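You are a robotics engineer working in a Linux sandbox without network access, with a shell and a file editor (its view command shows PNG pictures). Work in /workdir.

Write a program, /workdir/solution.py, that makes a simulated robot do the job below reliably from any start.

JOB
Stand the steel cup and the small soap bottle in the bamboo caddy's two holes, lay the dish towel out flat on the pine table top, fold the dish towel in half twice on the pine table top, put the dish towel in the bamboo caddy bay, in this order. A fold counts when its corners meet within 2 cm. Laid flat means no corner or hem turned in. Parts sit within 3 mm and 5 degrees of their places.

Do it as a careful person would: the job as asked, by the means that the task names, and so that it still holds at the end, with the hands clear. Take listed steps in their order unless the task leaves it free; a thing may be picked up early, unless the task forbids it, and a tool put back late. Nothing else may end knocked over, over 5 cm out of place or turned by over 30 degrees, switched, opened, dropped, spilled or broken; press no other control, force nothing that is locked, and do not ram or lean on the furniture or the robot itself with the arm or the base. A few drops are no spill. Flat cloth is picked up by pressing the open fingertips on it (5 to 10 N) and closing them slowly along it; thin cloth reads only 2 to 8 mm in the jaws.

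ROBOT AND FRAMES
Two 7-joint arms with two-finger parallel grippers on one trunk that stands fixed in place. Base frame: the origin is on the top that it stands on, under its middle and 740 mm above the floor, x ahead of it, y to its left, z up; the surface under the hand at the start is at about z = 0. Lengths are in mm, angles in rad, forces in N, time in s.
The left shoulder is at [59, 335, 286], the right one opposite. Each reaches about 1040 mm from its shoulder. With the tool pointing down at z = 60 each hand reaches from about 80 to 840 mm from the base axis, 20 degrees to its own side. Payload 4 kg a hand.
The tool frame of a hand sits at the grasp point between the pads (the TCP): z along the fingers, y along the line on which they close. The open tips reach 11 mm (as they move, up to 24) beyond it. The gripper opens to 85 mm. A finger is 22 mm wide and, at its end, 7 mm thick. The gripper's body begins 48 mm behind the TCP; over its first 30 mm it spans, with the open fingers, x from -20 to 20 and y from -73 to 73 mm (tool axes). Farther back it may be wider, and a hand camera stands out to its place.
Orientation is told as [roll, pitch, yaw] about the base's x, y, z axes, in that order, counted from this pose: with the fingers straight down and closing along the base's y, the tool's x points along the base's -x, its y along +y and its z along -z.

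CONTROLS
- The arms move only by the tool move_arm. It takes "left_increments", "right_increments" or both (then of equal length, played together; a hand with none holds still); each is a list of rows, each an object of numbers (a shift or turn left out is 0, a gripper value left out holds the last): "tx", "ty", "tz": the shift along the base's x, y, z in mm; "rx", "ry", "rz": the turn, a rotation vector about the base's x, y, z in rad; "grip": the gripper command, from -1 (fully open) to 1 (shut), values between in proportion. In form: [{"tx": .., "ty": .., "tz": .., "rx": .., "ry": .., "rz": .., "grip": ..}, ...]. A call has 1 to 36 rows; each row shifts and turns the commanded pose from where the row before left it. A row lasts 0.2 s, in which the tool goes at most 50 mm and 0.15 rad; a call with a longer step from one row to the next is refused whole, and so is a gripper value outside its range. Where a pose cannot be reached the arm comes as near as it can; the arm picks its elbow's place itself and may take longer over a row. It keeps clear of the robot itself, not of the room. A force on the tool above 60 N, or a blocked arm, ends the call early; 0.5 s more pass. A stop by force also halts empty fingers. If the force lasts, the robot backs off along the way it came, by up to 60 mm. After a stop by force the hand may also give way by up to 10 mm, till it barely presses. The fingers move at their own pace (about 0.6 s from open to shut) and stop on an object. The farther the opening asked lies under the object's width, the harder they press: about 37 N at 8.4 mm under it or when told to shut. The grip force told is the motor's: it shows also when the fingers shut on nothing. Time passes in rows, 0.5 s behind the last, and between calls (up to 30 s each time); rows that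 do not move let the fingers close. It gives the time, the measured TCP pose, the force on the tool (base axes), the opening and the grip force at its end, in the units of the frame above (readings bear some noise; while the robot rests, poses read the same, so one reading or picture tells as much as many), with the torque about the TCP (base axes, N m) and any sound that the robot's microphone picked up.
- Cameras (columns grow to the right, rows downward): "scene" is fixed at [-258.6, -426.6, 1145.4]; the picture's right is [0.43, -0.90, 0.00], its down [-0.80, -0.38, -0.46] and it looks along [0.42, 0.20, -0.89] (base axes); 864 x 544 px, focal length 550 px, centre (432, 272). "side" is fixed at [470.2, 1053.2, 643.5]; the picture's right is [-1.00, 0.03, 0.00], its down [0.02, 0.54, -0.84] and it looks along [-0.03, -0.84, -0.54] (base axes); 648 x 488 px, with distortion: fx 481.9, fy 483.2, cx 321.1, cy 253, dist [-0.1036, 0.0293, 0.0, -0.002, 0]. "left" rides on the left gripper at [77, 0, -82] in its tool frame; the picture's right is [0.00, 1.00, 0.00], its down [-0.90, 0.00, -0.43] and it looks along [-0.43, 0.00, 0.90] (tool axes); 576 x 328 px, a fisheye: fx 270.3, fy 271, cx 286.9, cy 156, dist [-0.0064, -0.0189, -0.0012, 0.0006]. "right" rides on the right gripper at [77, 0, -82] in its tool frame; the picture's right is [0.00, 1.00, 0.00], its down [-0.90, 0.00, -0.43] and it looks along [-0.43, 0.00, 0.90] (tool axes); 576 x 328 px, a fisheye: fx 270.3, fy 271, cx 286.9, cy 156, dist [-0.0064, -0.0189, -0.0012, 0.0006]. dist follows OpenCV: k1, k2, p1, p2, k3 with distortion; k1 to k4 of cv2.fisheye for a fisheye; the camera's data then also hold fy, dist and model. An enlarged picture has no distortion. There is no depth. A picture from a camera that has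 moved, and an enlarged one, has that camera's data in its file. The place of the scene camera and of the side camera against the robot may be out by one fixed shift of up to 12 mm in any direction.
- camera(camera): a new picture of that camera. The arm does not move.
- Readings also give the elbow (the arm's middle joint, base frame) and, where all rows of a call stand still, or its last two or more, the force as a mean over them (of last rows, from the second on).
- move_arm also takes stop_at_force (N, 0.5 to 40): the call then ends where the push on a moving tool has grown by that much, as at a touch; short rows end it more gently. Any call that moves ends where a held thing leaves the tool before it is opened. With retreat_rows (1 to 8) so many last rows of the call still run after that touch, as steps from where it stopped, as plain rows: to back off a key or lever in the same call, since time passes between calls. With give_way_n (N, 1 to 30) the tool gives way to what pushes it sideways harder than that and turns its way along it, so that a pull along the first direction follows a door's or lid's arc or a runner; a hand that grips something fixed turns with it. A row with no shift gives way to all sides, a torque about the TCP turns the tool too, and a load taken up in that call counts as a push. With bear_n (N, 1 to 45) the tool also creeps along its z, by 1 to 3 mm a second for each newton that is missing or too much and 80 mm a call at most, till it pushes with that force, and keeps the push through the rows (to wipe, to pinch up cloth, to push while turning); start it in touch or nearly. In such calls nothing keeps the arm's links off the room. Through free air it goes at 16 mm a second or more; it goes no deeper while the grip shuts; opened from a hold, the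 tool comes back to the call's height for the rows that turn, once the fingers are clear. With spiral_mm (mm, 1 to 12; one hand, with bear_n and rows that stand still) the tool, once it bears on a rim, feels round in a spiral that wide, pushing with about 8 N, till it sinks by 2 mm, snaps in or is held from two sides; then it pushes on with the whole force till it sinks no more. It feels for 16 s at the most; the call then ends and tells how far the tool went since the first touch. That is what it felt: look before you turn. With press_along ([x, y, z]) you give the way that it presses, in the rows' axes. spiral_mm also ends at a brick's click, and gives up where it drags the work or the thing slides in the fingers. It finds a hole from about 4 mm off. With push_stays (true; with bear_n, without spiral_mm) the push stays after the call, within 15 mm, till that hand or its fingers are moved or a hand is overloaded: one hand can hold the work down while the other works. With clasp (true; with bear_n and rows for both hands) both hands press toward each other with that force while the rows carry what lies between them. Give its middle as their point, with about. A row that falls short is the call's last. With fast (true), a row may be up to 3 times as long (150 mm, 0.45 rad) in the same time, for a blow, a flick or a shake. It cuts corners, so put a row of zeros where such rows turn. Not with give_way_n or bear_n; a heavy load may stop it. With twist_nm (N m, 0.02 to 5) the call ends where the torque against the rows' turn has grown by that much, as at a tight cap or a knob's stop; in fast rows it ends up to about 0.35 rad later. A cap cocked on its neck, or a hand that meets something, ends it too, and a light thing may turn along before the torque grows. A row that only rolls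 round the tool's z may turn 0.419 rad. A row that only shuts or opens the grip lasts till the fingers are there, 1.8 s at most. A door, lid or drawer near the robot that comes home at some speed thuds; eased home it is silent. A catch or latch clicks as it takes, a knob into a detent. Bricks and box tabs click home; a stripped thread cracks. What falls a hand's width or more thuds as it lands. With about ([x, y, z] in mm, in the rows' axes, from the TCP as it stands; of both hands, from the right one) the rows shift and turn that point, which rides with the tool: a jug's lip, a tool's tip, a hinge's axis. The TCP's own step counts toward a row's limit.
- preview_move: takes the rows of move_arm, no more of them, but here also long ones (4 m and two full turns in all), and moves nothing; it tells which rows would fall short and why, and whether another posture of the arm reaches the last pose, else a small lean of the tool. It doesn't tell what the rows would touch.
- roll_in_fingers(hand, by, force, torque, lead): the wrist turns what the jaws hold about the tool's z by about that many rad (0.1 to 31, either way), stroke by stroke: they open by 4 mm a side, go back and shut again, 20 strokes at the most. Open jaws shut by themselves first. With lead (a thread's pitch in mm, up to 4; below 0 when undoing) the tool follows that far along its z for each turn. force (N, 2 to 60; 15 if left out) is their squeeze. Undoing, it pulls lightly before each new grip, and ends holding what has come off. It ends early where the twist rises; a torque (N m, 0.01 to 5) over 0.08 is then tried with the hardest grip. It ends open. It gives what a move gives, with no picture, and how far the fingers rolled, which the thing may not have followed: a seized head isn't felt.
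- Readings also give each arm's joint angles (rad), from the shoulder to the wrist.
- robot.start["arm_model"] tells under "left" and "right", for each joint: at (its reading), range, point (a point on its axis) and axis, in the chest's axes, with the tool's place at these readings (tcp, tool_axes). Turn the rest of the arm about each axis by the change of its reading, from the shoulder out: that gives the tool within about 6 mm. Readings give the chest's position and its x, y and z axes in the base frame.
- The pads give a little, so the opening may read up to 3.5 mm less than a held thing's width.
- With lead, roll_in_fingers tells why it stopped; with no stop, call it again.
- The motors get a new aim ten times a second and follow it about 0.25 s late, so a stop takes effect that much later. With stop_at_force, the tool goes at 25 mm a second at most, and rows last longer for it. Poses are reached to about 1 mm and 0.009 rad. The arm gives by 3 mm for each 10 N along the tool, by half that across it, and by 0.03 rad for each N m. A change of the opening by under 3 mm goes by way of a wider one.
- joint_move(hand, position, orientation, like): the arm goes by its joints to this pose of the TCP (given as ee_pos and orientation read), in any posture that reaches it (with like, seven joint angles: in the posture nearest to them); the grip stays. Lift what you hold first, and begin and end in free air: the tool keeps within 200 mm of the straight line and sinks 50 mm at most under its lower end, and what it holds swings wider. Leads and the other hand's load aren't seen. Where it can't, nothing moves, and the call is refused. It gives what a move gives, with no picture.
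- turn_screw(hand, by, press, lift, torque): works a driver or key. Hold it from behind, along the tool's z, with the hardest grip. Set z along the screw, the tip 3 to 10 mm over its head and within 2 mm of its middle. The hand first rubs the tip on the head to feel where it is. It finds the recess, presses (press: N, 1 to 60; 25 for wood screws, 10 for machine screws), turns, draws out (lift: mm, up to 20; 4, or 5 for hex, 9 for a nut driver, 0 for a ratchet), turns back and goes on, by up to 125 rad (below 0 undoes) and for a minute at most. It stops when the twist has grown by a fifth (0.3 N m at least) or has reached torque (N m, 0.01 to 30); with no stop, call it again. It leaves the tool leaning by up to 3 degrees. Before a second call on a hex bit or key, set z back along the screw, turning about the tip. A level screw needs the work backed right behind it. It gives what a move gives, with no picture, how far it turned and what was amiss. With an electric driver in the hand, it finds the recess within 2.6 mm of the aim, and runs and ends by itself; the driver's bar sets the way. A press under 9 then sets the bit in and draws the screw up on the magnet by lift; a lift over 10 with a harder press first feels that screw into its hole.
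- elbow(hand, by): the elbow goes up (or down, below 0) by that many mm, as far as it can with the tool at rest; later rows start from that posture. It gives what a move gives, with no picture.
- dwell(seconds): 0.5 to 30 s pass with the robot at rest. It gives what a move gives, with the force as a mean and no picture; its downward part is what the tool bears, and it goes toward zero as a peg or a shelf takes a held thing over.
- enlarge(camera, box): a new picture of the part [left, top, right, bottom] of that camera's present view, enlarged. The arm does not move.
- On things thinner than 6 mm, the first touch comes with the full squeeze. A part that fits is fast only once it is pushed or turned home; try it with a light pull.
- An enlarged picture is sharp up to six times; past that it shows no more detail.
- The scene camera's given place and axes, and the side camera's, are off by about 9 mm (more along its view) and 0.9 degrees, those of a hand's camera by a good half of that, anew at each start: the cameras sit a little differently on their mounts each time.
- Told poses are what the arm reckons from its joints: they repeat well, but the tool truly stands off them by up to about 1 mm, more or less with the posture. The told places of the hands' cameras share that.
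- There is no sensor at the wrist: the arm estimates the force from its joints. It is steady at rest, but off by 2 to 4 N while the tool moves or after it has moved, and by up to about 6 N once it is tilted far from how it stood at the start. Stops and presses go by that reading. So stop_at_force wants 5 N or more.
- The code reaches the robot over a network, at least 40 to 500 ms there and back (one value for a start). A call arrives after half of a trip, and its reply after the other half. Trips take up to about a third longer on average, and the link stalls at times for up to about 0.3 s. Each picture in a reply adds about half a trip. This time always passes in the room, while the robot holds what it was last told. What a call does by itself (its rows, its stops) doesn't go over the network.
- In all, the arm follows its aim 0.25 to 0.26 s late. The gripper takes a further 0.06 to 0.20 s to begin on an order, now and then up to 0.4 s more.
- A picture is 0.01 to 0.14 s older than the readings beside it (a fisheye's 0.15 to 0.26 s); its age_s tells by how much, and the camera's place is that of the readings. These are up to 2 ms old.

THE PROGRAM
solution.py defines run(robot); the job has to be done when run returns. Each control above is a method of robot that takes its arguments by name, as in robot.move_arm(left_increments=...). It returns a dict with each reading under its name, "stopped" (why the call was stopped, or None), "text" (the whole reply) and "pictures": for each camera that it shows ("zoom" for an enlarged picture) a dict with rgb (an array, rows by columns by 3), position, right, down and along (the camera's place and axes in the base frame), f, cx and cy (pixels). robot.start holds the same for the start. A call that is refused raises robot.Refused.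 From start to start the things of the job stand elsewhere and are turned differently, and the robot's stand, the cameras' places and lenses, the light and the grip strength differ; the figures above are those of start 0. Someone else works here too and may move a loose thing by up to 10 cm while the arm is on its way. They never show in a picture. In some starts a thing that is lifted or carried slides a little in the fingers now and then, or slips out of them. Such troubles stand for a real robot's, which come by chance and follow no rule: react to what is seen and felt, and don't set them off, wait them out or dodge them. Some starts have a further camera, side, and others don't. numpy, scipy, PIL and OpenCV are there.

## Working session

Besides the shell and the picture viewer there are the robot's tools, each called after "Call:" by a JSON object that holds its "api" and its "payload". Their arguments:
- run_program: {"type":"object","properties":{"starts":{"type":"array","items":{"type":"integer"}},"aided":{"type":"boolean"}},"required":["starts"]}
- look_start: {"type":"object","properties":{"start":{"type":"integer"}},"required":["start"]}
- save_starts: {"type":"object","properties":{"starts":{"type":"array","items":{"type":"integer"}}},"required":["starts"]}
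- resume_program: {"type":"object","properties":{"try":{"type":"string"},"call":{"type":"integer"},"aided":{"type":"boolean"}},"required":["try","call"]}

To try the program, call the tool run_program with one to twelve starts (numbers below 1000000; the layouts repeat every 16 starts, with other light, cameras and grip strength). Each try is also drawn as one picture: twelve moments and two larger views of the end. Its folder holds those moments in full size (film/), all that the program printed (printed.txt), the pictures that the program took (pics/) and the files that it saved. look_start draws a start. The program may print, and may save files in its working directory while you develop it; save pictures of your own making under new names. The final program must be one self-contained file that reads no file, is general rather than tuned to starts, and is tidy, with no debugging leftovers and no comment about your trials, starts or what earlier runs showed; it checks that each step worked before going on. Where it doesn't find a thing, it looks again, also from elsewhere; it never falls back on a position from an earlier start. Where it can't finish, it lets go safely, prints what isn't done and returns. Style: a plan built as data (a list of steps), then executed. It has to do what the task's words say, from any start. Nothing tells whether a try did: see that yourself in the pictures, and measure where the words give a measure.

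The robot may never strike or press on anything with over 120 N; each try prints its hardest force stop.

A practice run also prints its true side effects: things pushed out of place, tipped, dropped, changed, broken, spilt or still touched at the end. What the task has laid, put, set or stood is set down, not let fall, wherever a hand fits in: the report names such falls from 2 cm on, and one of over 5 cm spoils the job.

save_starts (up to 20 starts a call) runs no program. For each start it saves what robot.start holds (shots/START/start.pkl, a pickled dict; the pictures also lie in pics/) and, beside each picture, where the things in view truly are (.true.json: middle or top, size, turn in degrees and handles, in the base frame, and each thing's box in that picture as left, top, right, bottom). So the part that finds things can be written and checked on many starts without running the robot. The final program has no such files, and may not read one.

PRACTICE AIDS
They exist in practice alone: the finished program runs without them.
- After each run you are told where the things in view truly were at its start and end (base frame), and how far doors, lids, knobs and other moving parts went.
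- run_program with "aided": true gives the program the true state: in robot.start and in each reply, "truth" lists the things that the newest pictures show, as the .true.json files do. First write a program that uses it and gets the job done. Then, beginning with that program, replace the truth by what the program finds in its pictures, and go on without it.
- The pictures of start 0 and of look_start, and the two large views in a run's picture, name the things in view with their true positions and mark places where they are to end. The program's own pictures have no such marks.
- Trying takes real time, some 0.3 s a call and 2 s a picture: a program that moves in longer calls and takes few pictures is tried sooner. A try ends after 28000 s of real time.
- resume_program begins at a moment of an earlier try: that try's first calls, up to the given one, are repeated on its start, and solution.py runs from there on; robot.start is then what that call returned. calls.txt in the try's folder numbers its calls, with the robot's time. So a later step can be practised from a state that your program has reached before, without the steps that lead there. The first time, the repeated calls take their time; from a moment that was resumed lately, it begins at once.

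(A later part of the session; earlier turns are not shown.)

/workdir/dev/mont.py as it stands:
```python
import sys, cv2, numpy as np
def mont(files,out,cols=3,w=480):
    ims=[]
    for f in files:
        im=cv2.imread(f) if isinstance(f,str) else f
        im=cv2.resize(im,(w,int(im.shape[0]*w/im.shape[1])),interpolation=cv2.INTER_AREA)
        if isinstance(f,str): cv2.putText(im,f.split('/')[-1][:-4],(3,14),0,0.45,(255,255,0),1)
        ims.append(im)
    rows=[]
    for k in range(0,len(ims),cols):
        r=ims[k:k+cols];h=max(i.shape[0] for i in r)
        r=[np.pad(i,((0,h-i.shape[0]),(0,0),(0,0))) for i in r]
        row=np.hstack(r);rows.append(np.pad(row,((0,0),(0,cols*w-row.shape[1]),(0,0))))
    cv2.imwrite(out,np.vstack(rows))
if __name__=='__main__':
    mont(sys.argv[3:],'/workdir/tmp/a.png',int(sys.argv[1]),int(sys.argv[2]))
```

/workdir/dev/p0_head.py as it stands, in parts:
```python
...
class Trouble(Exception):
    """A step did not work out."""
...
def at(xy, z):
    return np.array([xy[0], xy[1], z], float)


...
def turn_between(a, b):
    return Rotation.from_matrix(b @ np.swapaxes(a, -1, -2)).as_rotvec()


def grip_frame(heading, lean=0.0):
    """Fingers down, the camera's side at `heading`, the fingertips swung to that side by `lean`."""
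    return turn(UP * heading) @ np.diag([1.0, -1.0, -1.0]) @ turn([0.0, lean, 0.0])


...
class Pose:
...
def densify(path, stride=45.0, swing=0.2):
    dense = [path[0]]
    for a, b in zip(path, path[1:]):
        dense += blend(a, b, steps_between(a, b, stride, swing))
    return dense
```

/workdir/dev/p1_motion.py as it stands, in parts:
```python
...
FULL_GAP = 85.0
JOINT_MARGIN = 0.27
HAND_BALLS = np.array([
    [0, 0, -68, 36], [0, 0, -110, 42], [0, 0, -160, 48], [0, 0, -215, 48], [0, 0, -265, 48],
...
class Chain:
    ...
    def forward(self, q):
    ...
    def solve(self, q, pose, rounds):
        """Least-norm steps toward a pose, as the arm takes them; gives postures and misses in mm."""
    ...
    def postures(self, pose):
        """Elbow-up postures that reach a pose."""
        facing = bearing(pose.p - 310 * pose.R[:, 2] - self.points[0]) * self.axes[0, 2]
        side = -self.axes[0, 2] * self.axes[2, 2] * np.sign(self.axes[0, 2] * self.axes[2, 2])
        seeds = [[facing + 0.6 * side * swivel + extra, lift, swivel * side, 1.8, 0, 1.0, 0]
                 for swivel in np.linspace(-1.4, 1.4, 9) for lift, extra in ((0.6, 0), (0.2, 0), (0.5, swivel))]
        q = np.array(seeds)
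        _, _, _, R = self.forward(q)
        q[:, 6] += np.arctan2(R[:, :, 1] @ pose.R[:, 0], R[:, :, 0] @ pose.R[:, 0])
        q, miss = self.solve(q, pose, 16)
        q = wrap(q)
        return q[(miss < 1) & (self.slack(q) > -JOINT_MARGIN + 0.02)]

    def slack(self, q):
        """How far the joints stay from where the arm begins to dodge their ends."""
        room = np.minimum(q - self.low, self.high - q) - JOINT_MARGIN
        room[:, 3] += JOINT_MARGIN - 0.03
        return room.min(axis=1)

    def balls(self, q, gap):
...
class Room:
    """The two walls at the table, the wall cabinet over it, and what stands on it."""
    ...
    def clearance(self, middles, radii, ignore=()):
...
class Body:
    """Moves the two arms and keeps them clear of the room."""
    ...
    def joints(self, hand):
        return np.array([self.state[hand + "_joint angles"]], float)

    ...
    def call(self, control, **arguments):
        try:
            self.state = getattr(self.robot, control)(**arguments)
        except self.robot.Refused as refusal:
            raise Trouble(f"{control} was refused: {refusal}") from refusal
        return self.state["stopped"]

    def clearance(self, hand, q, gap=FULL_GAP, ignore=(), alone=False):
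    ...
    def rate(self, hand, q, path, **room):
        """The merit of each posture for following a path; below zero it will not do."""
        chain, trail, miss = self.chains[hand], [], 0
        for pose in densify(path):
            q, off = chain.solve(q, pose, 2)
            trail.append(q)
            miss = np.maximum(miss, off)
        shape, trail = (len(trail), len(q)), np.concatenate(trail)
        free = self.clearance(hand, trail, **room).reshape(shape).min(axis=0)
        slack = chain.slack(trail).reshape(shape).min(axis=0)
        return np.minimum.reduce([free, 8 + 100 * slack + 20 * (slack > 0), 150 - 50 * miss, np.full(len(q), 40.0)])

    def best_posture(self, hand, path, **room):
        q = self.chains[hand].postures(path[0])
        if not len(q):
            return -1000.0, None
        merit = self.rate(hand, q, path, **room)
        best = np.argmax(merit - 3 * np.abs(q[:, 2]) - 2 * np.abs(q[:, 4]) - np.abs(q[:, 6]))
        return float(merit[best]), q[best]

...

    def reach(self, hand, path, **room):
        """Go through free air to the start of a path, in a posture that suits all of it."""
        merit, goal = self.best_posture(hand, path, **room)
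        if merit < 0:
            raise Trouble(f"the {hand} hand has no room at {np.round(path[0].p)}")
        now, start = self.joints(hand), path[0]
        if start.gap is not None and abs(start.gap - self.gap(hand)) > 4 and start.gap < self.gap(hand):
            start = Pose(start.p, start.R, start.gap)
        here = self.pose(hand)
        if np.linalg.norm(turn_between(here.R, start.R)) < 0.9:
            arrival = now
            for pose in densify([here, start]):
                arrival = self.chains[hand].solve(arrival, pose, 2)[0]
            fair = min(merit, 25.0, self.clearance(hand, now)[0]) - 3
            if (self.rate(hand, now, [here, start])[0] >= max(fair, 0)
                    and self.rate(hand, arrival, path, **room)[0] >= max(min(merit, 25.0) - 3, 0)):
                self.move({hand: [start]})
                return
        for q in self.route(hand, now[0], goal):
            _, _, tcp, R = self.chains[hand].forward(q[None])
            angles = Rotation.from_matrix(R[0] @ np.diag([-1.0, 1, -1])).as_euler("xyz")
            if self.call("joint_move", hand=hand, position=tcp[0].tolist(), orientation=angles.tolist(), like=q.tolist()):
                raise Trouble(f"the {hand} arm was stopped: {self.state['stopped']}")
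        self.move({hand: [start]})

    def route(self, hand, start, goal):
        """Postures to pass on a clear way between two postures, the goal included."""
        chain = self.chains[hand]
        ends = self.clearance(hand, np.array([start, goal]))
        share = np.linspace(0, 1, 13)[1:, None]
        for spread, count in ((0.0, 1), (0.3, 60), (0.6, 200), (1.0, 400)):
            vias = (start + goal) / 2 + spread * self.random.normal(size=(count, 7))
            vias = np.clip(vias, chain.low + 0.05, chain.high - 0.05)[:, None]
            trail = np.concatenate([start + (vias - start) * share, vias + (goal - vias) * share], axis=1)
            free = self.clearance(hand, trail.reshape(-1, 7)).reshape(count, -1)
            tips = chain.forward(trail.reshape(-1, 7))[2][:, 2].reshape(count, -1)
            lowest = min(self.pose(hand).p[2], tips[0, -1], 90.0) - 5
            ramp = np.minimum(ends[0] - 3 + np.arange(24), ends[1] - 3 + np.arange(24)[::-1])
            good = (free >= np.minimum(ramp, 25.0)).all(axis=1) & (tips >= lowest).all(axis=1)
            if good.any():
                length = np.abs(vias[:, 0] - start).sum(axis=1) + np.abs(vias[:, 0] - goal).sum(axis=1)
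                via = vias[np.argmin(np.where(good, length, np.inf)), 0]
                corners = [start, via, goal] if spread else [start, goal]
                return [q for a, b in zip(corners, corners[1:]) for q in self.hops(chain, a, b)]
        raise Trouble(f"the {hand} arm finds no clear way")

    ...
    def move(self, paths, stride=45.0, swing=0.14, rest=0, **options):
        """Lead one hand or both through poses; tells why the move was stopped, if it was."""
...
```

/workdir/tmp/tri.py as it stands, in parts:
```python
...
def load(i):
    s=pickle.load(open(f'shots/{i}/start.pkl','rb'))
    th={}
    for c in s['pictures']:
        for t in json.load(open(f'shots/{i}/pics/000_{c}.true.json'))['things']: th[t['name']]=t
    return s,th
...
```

Call:
{"api": "run_program", "payload": {"starts": [0,1,2,4,7,9,11,12,13,14,15,18], "aided": true}}

```text
start 0: the program ran to its end; ended at 36 s after 17 calls; force stops 0; side effects: none; picture: runs/004_start0/film.png
truly, at the start (base frame, mm): steel brush cup middle [531.0, -520.0, 43.0], turned -88.0 degrees; small soap bottle middle [174.0, -535.0, 59.0], turned -99.0 degrees; dish towel middle [457.0, 392.0, 24.0], its own corners [[326.0, 427.0, 3.0], [436.0, 393.0, 2.0], [599.0, 332.0, 15.0], [430.0, 287.0, 1.0]], 24% lying open; pine table top top [348.0, -25.0, 0.0], turned -90.0 degrees; bamboo caddy bay top [444.0, -345.0, 6.0], turned -90.0 degrees; bamboo caddy middle [408.0, -345.0, 20.0], turned -90.0 degrees
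truly, at the end (base frame, mm): steel brush cup middle [531.0, -520.0, 43.0], turned -88.0 degrees; small soap bottle middle [174.0, -535.0, 59.0], turned -99.0 degrees; dish towel middle [457.0, 392.0, 24.0], its own corners [[326.0, 427.0, 3.0], [436.0, 393.0, 2.0], [599.0, 332.0, 15.0], [430.0, 287.0, 1.0]], 24% lying open; pine table top top [348.0, -25.0, 0.0], turned -90.0 degrees; bamboo caddy bay top [444.0, -345.0, 6.0], turned -90.0 degrees; bamboo caddy middle [408.0, -345.0, 20.0], turned -90.0 degrees
towel merit 40 dt 8.0 qerr 0.01 perr 0.7
survey1 merit 40 dt 12.2 qerr 0.05 perr 0.6
survey2 merit 34 dt 3.0 qerr 0.55 perr 1.3
TROUBLE the right hand has no room at [ 250. -355.  113.]
holes2 merit 40 dt 9.0 qerr 0.01 perr 0.4
towel2 merit 40 dt 2.8 qerr 0.04 perr 0.8

start 1: the program ran to its end; ended at 29 s after 16 calls; force stops 0; side effects: none; picture: runs/004_start1/film.png
truly, at the start (base frame, mm): steel brush cup middle [255.0, -636.0, 43.0], turned -173.0 degrees; small soap bottle middle [391.0, -652.0, 59.0], turned 114.0 degrees; dish towel middle [516.0, 309.0, 19.0], its own corners [[417.0, 399.0, 6.0], [515.0, 321.0, 1.0], [626.0, 209.0, 2.0], [508.0, 268.0, 6.0]], 24% lying open; pine table top top [348.0, -125.0, 0.0], turned -90.0 degrees; bamboo caddy bay top [444.0, -445.0, 6.0], turned -90.0 degrees; bamboo caddy middle [408.0, -445.0, 20.0], turned -90.0 degrees
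truly, at the end (base frame, mm): steel brush cup middle [255.0, -636.0, 43.0], turned -173.0 degrees; small soap bottle middle [391.0, -652.0, 59.0], turned 114.0 degrees; dish towel middle [516.0, 309.0, 19.0], its own corners [[417.0, 399.0, 6.0], [515.0, 321.0, 1.0], [626.0, 209.0, 2.0], [508.0, 268.0, 6.0]], 24% lying open; pine table top top [348.0, -125.0, 0.0], turned -90.0 degrees; bamboo caddy bay top [444.0, -445.0, 6.0], turned -90.0 degrees; bamboo caddy middle [408.0, -445.0, 20.0], turned -90.0 degrees
towel merit 40 dt 9.0 qerr 0.09 perr 0.5
survey1 merit 40 dt 10.1 qerr 0.23 perr 0.3
survey2 merit 40 dt 1.9 qerr 0.02 perr 1.3
TROUBLE the right hand has no room at [ 250. -455.  113.]
holes2 merit 40 dt 5.1 qerr 0.03 perr 0.2
towel2 merit 40 dt 2.2 qerr 0.35 perr 0.9

start 2: the program ran to its end; ended at 35 s after 18 calls; force stops 0; side effects: none; picture: runs/004_start2/film.png
truly, at the start (base frame, mm): steel brush cup middle [405.0, -625.0, 43.0], turned -160.0 degrees; small soap bottle middle [73.0, -646.0, 59.0], turned 32.0 degrees; dish towel middle [489.0, 345.0, 28.0], its own corners [[371.0, 369.0, 2.0], [468.0, 346.0, 1.0], [609.0, 317.0, 2.0], [500.0, 234.0, 1.0]], 20% lying open; pine table top top [348.0, -125.0, 0.0], turned -90.0 degrees; bamboo caddy bay top [444.0, -445.0, 6.0], turned -90.0 degrees; bamboo caddy middle [408.0, -445.0, 20.0], turned -90.0 degrees
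truly, at the end (base frame, mm): steel brush cup middle [405.0, -625.0, 43.0], turned -160.0 degrees; small soap bottle middle [73.0, -646.0, 59.0], turned 32.0 degrees; dish towel middle [489.0, 345.0, 28.0], its own corners [[371.0, 369.0, 2.0], [468.0, 346.0, 1.0], [609.0, 317.0, 2.0], [500.0, 234.0, 1.0]], 20% lying open; pine table top top [348.0, -125.0, 0.0], turned -90.0 degrees; bamboo caddy bay top [444.0, -445.0, 6.0], turned -90.0 degrees; bamboo caddy middle [408.0, -445.0, 20.0], turned -90.0 degrees
towel merit 40 dt 9.9 qerr 0.1 perr 0.5
survey1 merit 40 dt 10.6 qerr 0.18 perr 0.2
survey2 merit 40 dt 3.4 qerr 0.43 perr 1.4
TROUBLE the right hand has no room at [ 250. -455.  113.]
holes2 merit 40 dt 7.3 qerr 0.01 perr 0.9
towel2 merit 40 dt 3.1 qerr 0.08 perr 1.1

start 4: the program ran to its end; ended at 27 s after 15 calls; force stops 0; side effects: none; picture: runs/004_start4/film.png
truly, at the start (base frame, mm): steel brush cup middle [207.0, -421.0, 43.0], turned 118.0 degrees; small soap bottle middle [376.0, -436.0, 59.0], turned 106.0 degrees; dish towel middle [361.0, 504.0, 26.0], its own corners [[234.0, 499.0, 4.0], [341.0, 495.0, 1.0], [491.0, 505.0, 13.0], [338.0, 408.0, 1.0]], 24% lying open; pine table top top [298.0, 75.0, 0.0], turned -90.0 degrees; bamboo caddy bay top [394.0, -245.0, 6.0], turned -90.0 degrees; bamboo caddy middle [358.0, -245.0, 20.0], turned -90.0 degrees
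truly, at the end (base frame, mm): steel brush cup middle [207.0, -421.0, 43.0], turned 118.0 degrees; small soap bottle middle [376.0, -436.0, 59.0], turned 106.0 degrees; dish towel middle [361.0, 504.0, 26.0], its own corners [[234.0, 499.0, 4.0], [341.0, 495.0, 1.0], [491.0, 505.0, 13.0], [338.0, 408.0, 1.0]], 24% lying open; pine table top top [298.0, 75.0, 0.0], turned -90.0 degrees; bamboo caddy bay top [394.0, -245.0, 6.0], turned -90.0 degrees; bamboo caddy middle [358.0, -245.0, 20.0], turned -90.0 degrees
towel merit 40 dt 10.0 qerr 0.0 perr 1.1
survey1 merit 40 dt 9.6 qerr 0.06 perr 1.1
survey2 merit 32 dt 1.7 qerr 0.19 perr 1.1
TROUBLE the right hand has no room at [ 200. -255.  113.]
TROUBLE the right arm was stopped: stopped (right hand): the arm was blocked (upper arm on something outside); the commanded pose is now the measured one
towel2 merit 40 dt 1.8 qerr 0.05 perr 0.6

start 7: the program ran to its end; ended at 30 s after 17 calls; force stops 0; side effects: none; picture: runs/004_start7/film.png
truly, at the start (base frame, mm): steel brush cup middle [27.0, -491.0, 43.0], turned 131.0 degrees; small soap bottle middle [339.0, -553.0, 59.0], turned -56.0 degrees; dish towel middle [340.0, 351.0, 18.0], its own corners [[250.0, 429.0, 4.0], [339.0, 354.0, 1.0], [435.0, 242.0, 2.0], [289.0, 250.0, 1.0]], 22% lying open; pine table top top [248.0, -25.0, 0.0], turned -90.0 degrees; bamboo caddy bay top [344.0, -345.0, 6.0], turned -90.0 degrees; bamboo caddy middle [308.0, -345.0, 20.0], turned -90.0 degrees
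truly, at the end (base frame, mm): steel brush cup middle [27.0, -491.0, 43.0], turned 131.0 degrees; small soap bottle middle [339.0, -553.0, 59.0], turned -56.0 degrees; dish towel middle [340.0, 351.0, 18.0], its own corners [[250.0, 429.0, 4.0], [339.0, 354.0, 1.0], [435.0, 242.0, 2.0], [289.0, 250.0, 1.0]], 22% lying open; pine table top top [248.0, -25.0, 0.0], turned -90.0 degrees; bamboo caddy bay top [344.0, -345.0, 6.0], turned -90.0 degrees; bamboo caddy middle [308.0, -345.0, 20.0], turned -90.0 degrees
TROUBLE joint_move was refused: it found no way there; nothing moved
survey1 merit 40 dt 9.9 qerr 0.04 perr 0.2
survey2 merit 34 dt 2.0 qerr 0.52 perr 0.7
TROUBLE the right hand has no room at [ 150. -355.  113.]
holes2 merit 31 dt 7.8 qerr 0.01 perr 0.1
towel2 merit 36 dt 7.2 qerr 0.02 perr 0.2

start 9: the program ran to its end; ended at 43 s after 22 calls; force stops 0; side effects: none; picture: runs/004_start9/film.png
truly, at the start (base frame, mm): steel brush cup middle [116.0, -709.0, 43.0], turned 132.0 degrees; small soap bottle middle [87.0, -630.0, 59.0], turned -88.0 degrees; dish towel middle [354.0, 263.0, 22.0], its own corners [[267.0, 357.0, 4.0], [348.0, 280.0, 1.0], [461.0, 167.0, 1.0], [325.0, 212.0, 1.0]], 22% lying open; pine table top top [298.0, -175.0, 0.0], turned -90.0 degrees; bamboo caddy bay top [394.0, -495.0, 6.0], turned -90.0 degrees; bamboo caddy middle [358.0, -495.0, 20.0], turned -90.0 degrees
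truly, at the end (base frame, mm): steel brush cup middle [116.0, -709.0, 43.0], turned 132.0 degrees; small soap bottle middle [87.0, -630.0, 59.0], turned -88.0 degrees; dish towel middle [354.0, 263.0, 22.0], its own corners [[267.0, 357.0, 4.0], [348.0, 280.0, 1.0], [461.0, 167.0, 1.0], [325.0, 212.0, 1.0]], 22% lying open; pine table top top [298.0, -175.0, 0.0], turned -90.0 degrees; bamboo caddy bay top [394.0, -495.0, 6.0], turned -90.0 degrees; bamboo caddy middle [358.0, -495.0, 20.0], turned -90.0 degrees
towel merit 40 dt 11.9 qerr 0.05 perr 0.7
survey1 merit 40 dt 12.0 qerr 0.03 perr 0.9
survey2 merit 40 dt 2.7 qerr 0.19 perr 0.7
holes merit 6 dt 7.3 qerr 0.01 perr 0.9
holes2 merit 40 dt 5.3 qerr 0.01 perr 0.1
towel2 merit 37 dt 2.7 qerr 1.1 perr 0.5

start 11: the program ran to its end; ended at 43 s after 23 calls; force stops 0; side effects: none; picture: runs/004_start11/film.png
truly, at the start (base frame, mm): steel brush cup middle [53.0, -721.0, 43.0], turned 136.0 degrees; small soap bottle middle [68.0, -603.0, 59.0], turned -151.0 degrees; dish towel middle [374.0, 259.0, 18.0], its own corners [[271.0, 342.0, 3.0], [371.0, 271.0, 2.0], [511.0, 176.0, 1.0], [317.0, 121.0, 1.0]], 29% lying open; pine table top top [298.0, -175.0, 0.0], turned -90.0 degrees; bamboo caddy bay top [394.0, -495.0, 6.0], turned -90.0 degrees; bamboo caddy middle [358.0, -495.0, 20.0], turned -90.0 degrees
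truly, at the end (base frame, mm): steel brush cup middle [53.0, -721.0, 43.0], turned 136.0 degrees; small soap bottle middle [68.0, -603.0, 59.0], turned -151.0 degrees; dish towel middle [374.0, 259.0, 18.0], its own corners [[271.0, 342.0, 3.0], [371.0, 271.0, 2.0], [511.0, 176.0, 1.0], [317.0, 121.0, 1.0]], 29% lying open; pine table top top [298.0, -175.0, 0.0], turned -90.0 degrees; bamboo caddy bay top [394.0, -495.0, 6.0], turned -90.0 degrees; bamboo caddy middle [358.0, -495.0, 20.0], turned -90.0 degrees
towel merit 40 dt 11.3 qerr 0.04 perr 0.7
survey1 merit 40 dt 13.2 qerr 0.12 perr 0.3
survey2 merit 40 dt 2.1 qerr 0.11 perr 1.3
holes merit 6 dt 6.8 qerr 0.01 perr 0.2
holes2 merit 40 dt 7.1 qerr 0.01 perr 0.3
towel2 merit 40 dt 2.2 qerr 1.2 perr 0.9

start 12: the program ran to its end; ended at 38 s after 19 calls; force stops 0; side effects: none; picture: runs/004_start12/film.png
truly, at the start (base frame, mm): steel brush cup middle [400.0, -443.0, 43.0], turned -71.0 degrees; small soap bottle middle [196.0, -406.0, 59.0], turned 54.0 degrees; dish towel middle [541.0, 448.0, 26.0], its own corners [[407.0, 469.0, 5.0], [528.0, 453.0, 1.0], [681.0, 418.0, 2.0], [549.0, 363.0, 1.0]], 21% lying open; pine table top top [348.0, 75.0, 0.0], turned -90.0 degrees; bamboo caddy bay top [444.0, -245.0, 6.0], turned -90.0 degrees; bamboo caddy middle [408.0, -245.0, 20.0], turned -90.0 degrees
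truly, at the end (base frame, mm): steel brush cup middle [400.0, -443.0, 43.0], turned -71.0 degrees; small soap bottle middle [196.0, -406.0, 59.0], turned 54.0 degrees; dish towel middle [541.0, 448.0, 26.0], its own corners [[407.0, 469.0, 5.0], [528.0, 453.0, 1.0], [681.0, 418.0, 2.0], [549.0, 363.0, 1.0]], 21% lying open; pine table top top [348.0, 75.0, 0.0], turned -90.0 degrees; bamboo caddy bay top [444.0, -245.0, 6.0], turned -90.0 degrees; bamboo caddy middle [408.0, -245.0, 20.0], turned -90.0 degrees
towel merit 40 dt 12.9 qerr 0.02 perr 1.0
survey1 merit 40 dt 10.2 qerr 0.04 perr 0.3
survey2 merit 32 dt 2.3 qerr 0.15 perr 0.3
TROUBLE the right hand has no room at [ 250. -255.  113.]
holes2 merit 34 dt 10.2 qerr 0.01 perr 0.7
towel2 merit 40 dt 2.3 qerr 0.31 perr 1.5

start 13: the program ran to its end; ended at 40 s after 21 calls; force stops 0; side effects: none; picture: runs/004_start13/film.png
truly, at the start (base frame, mm): steel brush cup middle [180.0, -670.0, 43.0], turned 61.0 degrees; small soap bottle middle [11.0, -613.0, 59.0], turned 10.0 degrees; dish towel middle [433.0, 198.0, 19.0], its own corners [[332.0, 275.0, 1.0], [429.0, 205.0, 1.0], [572.0, 125.0, 1.0], [436.0, 136.0, 1.0]], 25% lying open; pine table top top [298.0, -175.0, 0.0], turned -90.0 degrees; bamboo caddy bay top [394.0, -495.0, 6.0], turned -90.0 degrees; bamboo caddy middle [358.0, -495.0, 20.0], turned -90.0 degrees
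truly, at the end (base frame, mm): steel brush cup middle [180.0, -670.0, 43.0], turned 61.0 degrees; small soap bottle middle [11.0, -613.0, 59.0], turned 10.0 degrees; dish towel middle [433.0, 198.0, 19.0], its own corners [[332.0, 275.0, 1.0], [429.0, 205.0, 1.0], [572.0, 125.0, 1.0], [436.0, 136.0, 1.0]], 25% lying open; pine table top top [298.0, -175.0, 0.0], turned -90.0 degrees; bamboo caddy bay top [394.0, -495.0, 6.0], turned -90.0 degrees; bamboo caddy middle [358.0, -495.0, 20.0], turned -90.0 degrees
towel merit 40 dt 12.0 qerr 0.03 perr 0.3
survey1 merit 40 dt 12.4 qerr 0.09 perr 0.4
survey2 merit 40 dt 2.0 qerr 0.18 perr 0.7
holes merit 6 dt 6.3 qerr 0.01 perr 0.3
holes2 merit 40 dt 4.7 qerr 0.02 perr 0.7
towel2 merit 40 dt 2.7 qerr 0.08 perr 0.8

start 14: the program ran to its end; ended at 33 s after 16 calls; force stops 0; side effects: none; picture: runs/004_start14/film.png
truly, at the start (base frame, mm): steel brush cup middle [190.0, -455.0, 43.0], turned -100.0 degrees; small soap bottle middle [418.0, -464.0, 59.0], turned -103.0 degrees; dish towel middle [415.0, 440.0, 26.0], its own corners [[283.0, 442.0, 3.0], [406.0, 467.0, 1.0], [548.0, 437.0, 4.0], [418.0, 376.0, 4.0]], 20% lying open; pine table top top [348.0, 25.0, 0.0], turned -90.0 degrees; bamboo caddy bay top [444.0, -295.0, 6.0], turned -90.0 degrees; bamboo caddy middle [408.0, -295.0, 20.0], turned -90.0 degrees
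truly, at the end (base frame, mm): steel brush cup middle [190.0, -455.0, 43.0], turned -100.0 degrees; small soap bottle middle [418.0, -464.0, 59.0], turned -103.0 degrees; dish towel middle [415.0, 440.0, 26.0], its own corners [[283.0, 442.0, 3.0], [406.0, 467.0, 1.0], [548.0, 437.0, 4.0], [418.0, 376.0, 4.0]], 20% lying open; pine table top top [348.0, 25.0, 0.0], turned -90.0 degrees; bamboo caddy bay top [444.0, -295.0, 6.0], turned -90.0 degrees; bamboo caddy middle [408.0, -295.0, 20.0], turned -90.0 degrees
towel merit 40 dt 7.6 qerr 0.02 perr 0.2
survey1 merit 40 dt 9.8 qerr 0.01 perr 1.1
survey2 merit 31 dt 2.8 qerr 0.08 perr 1.1
TROUBLE the right hand has no room at [ 250. -305.  113.]
holes2 merit 40 dt 9.6 qerr 0.02 perr 0.8
towel2 merit 40 dt 2.6 qerr 0.02 perr 0.9

start 15: the program ran to its end; ended at 31 s after 18 calls; force stops 0; side effects: none; picture: runs/004_start15/film.png
truly, at the start (base frame, mm): steel brush cup middle [182.0, -513.0, 43.0], turned 127.0 degrees; small soap bottle middle [444.0, -543.0, 59.0], turned 71.0 degrees; dish towel middle [414.0, 397.0, 24.0], its own corners [[281.0, 395.0, 4.0], [380.0, 393.0, 1.0], [564.0, 409.0, 1.0], [423.0, 323.0, 1.0]], 21% lying open; pine table top top [348.0, -25.0, 0.0], turned -90.0 degrees; bamboo caddy bay top [444.0, -345.0, 6.0], turned -90.0 degrees; bamboo caddy middle [408.0, -345.0, 20.0], turned -90.0 degrees
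truly, at the end (base frame, mm): steel brush cup middle [182.0, -513.0, 43.0], turned 127.0 degrees; small soap bottle middle [444.0, -543.0, 59.0], turned 71.0 degrees; dish towel middle [414.0, 397.0, 24.0], its own corners [[281.0, 395.0, 4.0], [380.0, 393.0, 1.0], [564.0, 409.0, 1.0], [423.0, 323.0, 1.0]], 21% lying open; pine table top top [348.0, -25.0, 0.0], turned -90.0 degrees; bamboo caddy bay top [444.0, -345.0, 6.0], turned -90.0 degrees; bamboo caddy middle [408.0, -345.0, 20.0], turned -90.0 degrees
towel merit 40 dt 10.9 qerr 0.03 perr 0.2
survey1 merit 40 dt 7.8 qerr 0.01 perr 0.8
survey2 merit 34 dt 2.0 qerr 0.56 perr 1.2
TROUBLE the right hand has no room at [ 250. -355.  113.]
holes2 merit 40 dt 7.4 qerr 0.01 perr 0.9
towel2 merit 40 dt 2.2 qerr 0.32 perr 0.2

start 18: the program ran to its end; ended at 33 s after 18 calls; force stops 0; side effects: none; picture: runs/004_start18/film.png
truly, at the start (base frame, mm): steel brush cup middle [405.0, -625.0, 43.0], turned -160.0 degrees; small soap bottle middle [73.0, -646.0, 59.0], turned 32.0 degrees; dish towel middle [489.0, 345.0, 28.0], its own corners [[371.0, 369.0, 2.0], [468.0, 346.0, 1.0], [609.0, 317.0, 2.0], [500.0, 234.0, 1.0]], 20% lying open; pine table top top [348.0, -125.0, 0.0], turned -90.0 degrees; bamboo caddy bay top [444.0, -445.0, 6.0], turned -90.0 degrees; bamboo caddy middle [408.0, -445.0, 20.0], turned -90.0 degrees
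truly, at the end (base frame, mm): steel brush cup middle [405.0, -625.0, 43.0], turned -160.0 degrees; small soap bottle middle [73.0, -646.0, 59.0], turned 32.0 degrees; dish towel middle [489.0, 345.0, 28.0], its own corners [[371.0, 369.0, 2.0], [468.0, 346.0, 1.0], [609.0, 317.0, 2.0], [500.0, 234.0, 1.0]], 20% lying open; pine table top top [348.0, -125.0, 0.0], turned -90.0 degrees; bamboo caddy bay top [444.0, -445.0, 6.0], turned -90.0 degrees; bamboo caddy middle [408.0, -445.0, 20.0], turned -90.0 degrees
towel merit 40 dt 9.1 qerr 0.1 perr 1.0
survey1 merit 40 dt 13.6 qerr 0.13 perr 0.2
survey2 merit 40 dt 1.9 qerr 0.28 perr 1.1
TROUBLE the right hand has no room at [ 250. -455.  113.]
holes2 merit 40 dt 5.5 qerr 0.02 perr 0.9
towel2 merit 40 dt 2.3 qerr 0.1 perr 0.8
```

```bash
cd /workdir; cat runs/004_start4/calls.txt | tr '\n' ';'; cat > tmp/t2.py <<'E'
import pickle,json,time,sys
exec(open('dev/p0_head.py').read()+open('dev/p1_motion.py').read())
np.set_printoptions(precision=2,suppress=True,linewidth=200)
class R: pass
r=R();r.start=pickle.load(open(f'shots/4/start.pkl','rb'));b=Body(r);b.room=Room(298+390,75-610)
sh=pickle.load(open('runs/004_start4/shots.pkl','rb'))
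for s in sh:
    b.state=s['state'];q=b.joints('right');print(s['tag'],q,s['state']['right_elbow'],s['state']['right_ee_pos'],b.clearance('right',q))
b.state=sh[-2]['state']
Rm=grip_frame(1.4,0.44); p=at([258,-245],250)-Rm@[77,0,-82]
m,q=b.best_posture('right',[Pose(p,Rm)]);print(m,q,b.chains['right'].forward(q[None])[0][0,[3,5]])
for q1 in b.route('right',b.joints('right')[0],q): print(q1,b.chains['right'].forward(q1[None])[0][0,3])
E
python3 tmp/t2.py; ls runs/004_start4/film; python3 dev/mont.py 2 640 runs/004_start4/film/09* runs/004_start4/film/11*
```

```text
1 3.9 s joint_move;2 9.2 s joint_move;3 10.0 s move_arm;4 10.1 s camera;5 10.2 s enlarge;6 18.8 s joint_move;7 19.6 s move_arm;8 19.6 s camera;9 19.7 s enlarge;10 21.3 s move_arm;11 21.3 s camera;12 21.4 s enlarge;13 25.6 s joint_move;14 27.4 s move_arm;15 27.4 s enlarge;towel [[ 0.56  0.5  -0.1   1.46  0.05  1.18  2.47]] [233.9, -227.8, 655.1] [457.9, -41.9, 227.6] [-2.18]
towel [[ 0.56  0.5  -0.1   1.46  0.05  1.18  2.47]] [233.9, -227.8, 655.1] [457.9, -41.9, 227.6] [-2.18]
survey1 [[ 0.24 -0.16  0.07  2.25  0.13  0.62 -0.25]] [-2.9, -350.9, 700.9] [395.4, -295.7, 263.8] [90.6]
survey1 [[ 0.24 -0.16  0.07  2.25  0.13  0.62 -0.25]] [-2.9, -350.9, 700.9] [395.4, -295.7, 263.8] [90.6]
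survey2 [[ 0.19 -0.61 -0.12  2.46  0.08  0.86 -0.34]] [-176.1, -380.2, 629.9] [245.8, -295.4, 262.1] [62.41]
survey2 [[ 0.19 -0.61 -0.12  2.46  0.08  0.86 -0.34]] [-176.1, -380.2, 629.9] [245.8, -295.4, 262.1] [62.41]
towel2 [[-1.2   0.41 -1.31  2.52  0.36  0.62  0.76]] [110.0, -483.8, 675.1] [225.4, -304.8, 121.0] [-10.53]
3.2203626976797306 [-1.08  0.17 -0.71  2.55 -0.56  0.64  2.26] [[  84.49 -391.08  701.29]
 [ 229.6  -409.24  422.98]]
[-1.08  0.17 -0.71  2.55 -0.56  0.64  2.26] [  84.49 -391.08  701.29]
00_0s.png
01_0s.png
02_9s.png
03_9s.png
04_9s.png
05_19s.png
06_19s.png
07_26s.png
08_26s.png
09_26s.png
10_27s.png
11_27s.png
```

View /workdir/tmp/a.png

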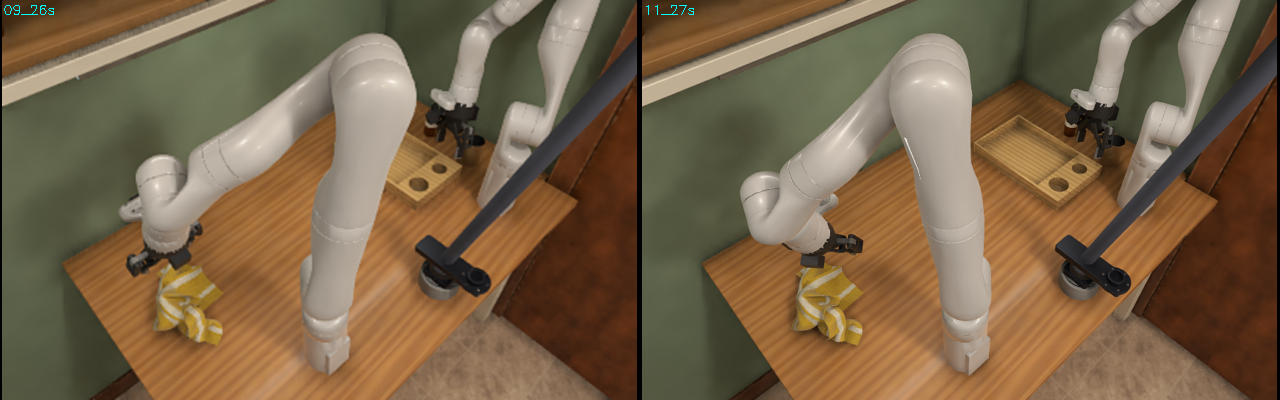

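```bash
cd /workdir; python3 - <<'E'
import re
s=open('dev/p1_motion.py').read()
s=s.replace("JOINT_MARGIN = 0.27\n","JOINT_MARGINS = np.array([0.25, 0.25, 0.25, 0.04, 0.25, 0.2, 0.25])\n")
s=s.replace("""        return q[(miss < 1) & (self.slack(q) > -JOINT_MARGIN + 0.02)]""","""        return q[(miss < 1) & (self.slack(q) > 0)]""")
s=s.replace("""        room = np.minimum(q - self.low, self.high - q) - JOINT_MARGIN
        room[:, 3] += JOINT_MARGIN - 0.03
        return room.min(axis=1)
""","""        return (np.minimum(q - self.low, self.high - q) - JOINT_MARGINS).min(axis=1)
""")
s=s.replace("8 + 100 * slack + 20 * (slack > 0)","600 * slack")
s=s.replace("""        side = -self.axes[0, 2] * self.axes[2, 2] * np.sign(self.axes[0, 2] * self.axes[2, 2])
        seeds = [[facing + 0.6 * side * swivel + extra, lift, swivel * side, 1.8, 0, 1.0, 0]
                 for swivel in np.linspace(-1.4, 1.4, 9) for lift, extra in ((0.6, 0), (0.2, 0), (0.5, swivel))]
        q = np.array(seeds)
        _, _, _, R = self.forward(q)
""","""        q = np.array([[facing + share * swivel, lift, swivel, 1.8, 0, 1.0, 0] for swivel in np.linspace(-1.4, 1.4, 11)
                      for lift, share in ((0.6, 0.5), (0.2, 0.8), (-0.2, 0.8))])
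        R = self.forward(q)[3]
""")
old=s[s.index("    def reach(self"):s.index("    def route(self")]
new='''    def reach(self, hand, path, **room):
        """Go through free air to the start of a path, in a posture that suits all of it."""
        merit, goal = self.best_posture(hand, path, **room)
        if merit < 0:
            raise Trouble(f"the {hand} hand has no room at {np.round(path[0].p)}")
        if not self.can_glide(hand, path, min(merit, 25.0) - 3, **room):
            self.swing(hand, goal)
        self.move({hand: path[:1]})

    def can_glide(self, hand, path, merit, **room):
        """Whether a straight move of the tool is clear and leaves a posture that suits the path."""
        here, q = self.pose(hand), self.joints(hand)
        if np.linalg.norm(turn_between(here.R, path[0].R)) > 2.2:
            return False
        if self.rate(hand, q, [here, path[0]])[0] < max(min(merit, self.clearance(hand, q)[0] - 3), 0):
            return False
        for pose in densify([here, path[0]]):
            q = self.chains[hand].solve(q, pose, 2)[0]
        return self.rate(hand, q, path, **room)[0] >= max(merit, 0) and abs(q[0, 2]) < 1.5

    def swing(self, hand, goal):
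        """Go by the joints to a posture; where the robot declines a way, try another."""
        for attempt in range(8):
            try:
                for q in self.route(hand, self.joints(hand)[0], goal, detour=attempt > 0):
                    _, _, tcp, R = self.chains[hand].forward(q[None])
                    angles = Rotation.from_matrix(R[0] @ np.diag([-1.0, 1, -1])).as_euler("xyz")
                    stopped = self.call("joint_move", hand=hand, position=tcp[0].tolist(),
                                        orientation=angles.tolist(), like=q.tolist())
                    if stopped or np.abs(self.joints(hand) - q).max() > 0.35:
                        raise Trouble(f"the {hand} arm left its way: {stopped}")
                return
            except Trouble:
                if attempt == 7:
                    raise

'''
s=s.replace(old,new)
s=s.replace("def route(self, hand, start, goal):","def route(self, hand, start, goal, detour):")
s=s.replace("for spread, count in ((0.0, 1), (0.3, 60), (0.6, 200), (1.0, 400)):","for spread, count in ((0.0, 1), (0.3, 40), (0.6, 150), (1.0, 400))[detour:]:")
s=s.replace("vias = np.clip(vias, chain.low + 0.05, chain.high - 0.05)[:, None]","vias = np.clip(vias, chain.low + JOINT_MARGINS, chain.high - JOINT_MARGINS)[:, None]")
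open('dev/p1_motion.py','w').write(s)
E
cat > dev/data.py <<'E'
import pickle,json,glob,sys,numpy as np,cv2
sys.path.insert(0,'/workdir/dev')
from mont import mont
np.set_printoptions(precision=2,suppress=True,linewidth=200)
def shots(path):
    sh=pickle.load(open(f'/workdir/runs/{path}/shots.pkl','rb'))
    for s in sh: s['pic']['rgb']=cv2.imdecode(s['pic']['rgb'],1)
    return sh
def start(i):
    s=pickle.load(open(f'/workdir/shots/{i}/start.pkl','rb'));th={}
    for c in s['pictures']:
        for t in json.load(open(f'/workdir/shots/{i}/pics/000_{c}.true.json'))['things']: th[t['name']]=t
    return s,th
def src(*names): return ''.join(open(f'/workdir/dev/{n}.py').read() for n in names)
def bgr(im): return np.ascontiguousarray(im[...,::-1])
E
python3 - <<'E'
import sys; sys.path.insert(0,'/workdir/dev')
from data import *
ims=[]
for i in (0,7,9,11):
    sh=shots(f'004_start{i}')
    for tag in ('survey1','survey2'):
        ims+=[bgr(s['pic']['rgb']) for s in sh if s['tag']==tag and s['kind']=='camera']
ims2=[bgr(s['pic']['rgb']) for i in (0,9,13,14) for s in shots(f'004_start{i}') if s['tag']=='survey1' and s['kind']=='enlarge']
mont(ims[:4]+ims[4:]+ims2,'/workdir/tmp/a.png',4,400)
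E
```

```text
(no output)
```

View /workdir/tmp/a.png

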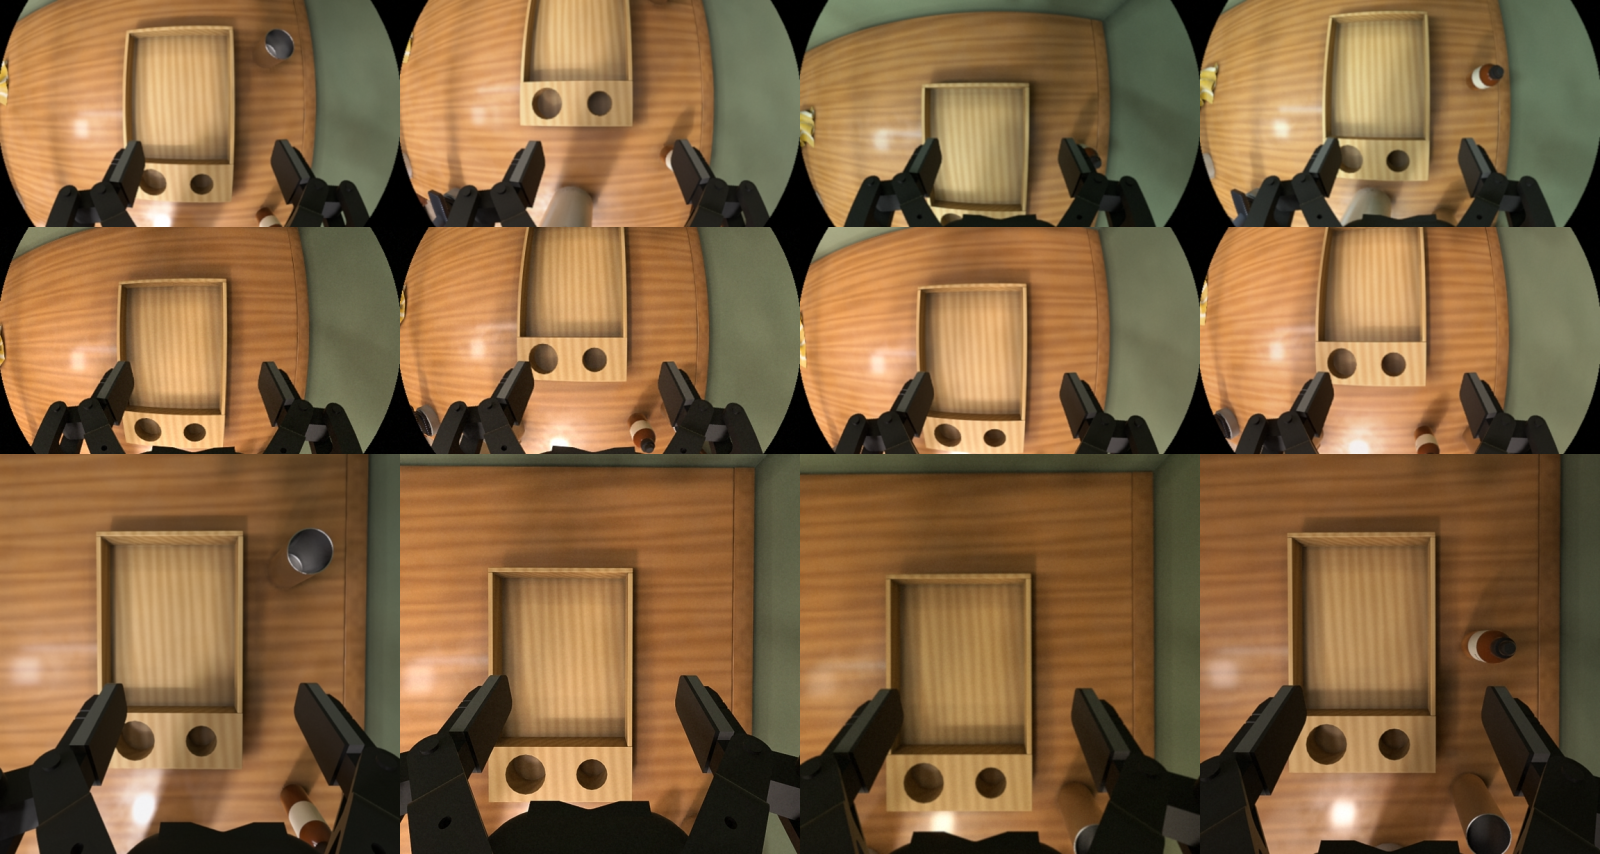

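```bash
cd /workdir; python3 - <<'E'
import sys; sys.path.insert(0,'/workdir/dev')
from data import *
ims=[]
for i,tag in ((0,'holes2'),(7,'towel2'),(13,'towel')):
    s=[s for s in shots(f'004_start{i}') if s['tag']==tag and s['kind']=='enlarge'][0]
    im=bgr(s['pic']['rgb']);print({k:v for k,v in s['pic'].items() if k!='rgb'})
    ims.append(cv2.resize(im[290:470,60:240],None,fx=3,fy=3,interpolation=cv2.INTER_CUBIC))
for i in (1,7,13):
    s=[s for s in shots(f'004_start{i}') if s['tag']=='towel2' and s['kind']=='enlarge'][0]
    f=np.log(cv2.GaussianBlur(s['pic']['rgb'].astype(np.float32),(0,0),1)+4)
    a=f[...,1]-f[...,0];b=f[...,1]-f[...,2]
    print(np.median(a[:250]),np.median(b[:250]))
    a-=np.median(a[:250]);b-=np.median(b[:250])
    ims.append(np.clip(np.dstack([128-b*200,128+a*400,128+b*200]),0,255).astype(np.uint8))
mont(ims,'/workdir/tmp/a.png',3,540)
E
```

```text
{'position': array([ 307.9, -345. ,  249.6]), 'right': array([ 0.99, -0.16, -0.  ]), 'down': array([-0.16, -0.99,  0.01]), 'along': array([-0.  , -0.01, -1.  ]), 'f': 335.0, 'cx': 285.0, 'cy': 268.1, 'age_s': 0.223}
{'position': array([339.9, 271.4, 329.3]), 'right': array([-0.72, -0.7 , -0.  ]), 'down': array([-0.7 ,  0.72,  0.01]), 'along': array([-0.  ,  0.01, -1.  ]), 'f': 335.0, 'cx': 285.0, 'cy': 268.1, 'age_s': 0.188}
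{'position': array([433.5, 197.9, 369.1]), 'right': array([ 0., -1., -0.]), 'down': array([-1.  , -0.  ,  0.01]), 'along': array([-0.01,  0.  , -1.  ]), 'f': 335.0, 'cx': 285.0, 'cy': 268.1, 'age_s': 0.185}
-0.36335278 0.55368805
-0.4005034 0.5589813
-0.3933699 0.5589261
```

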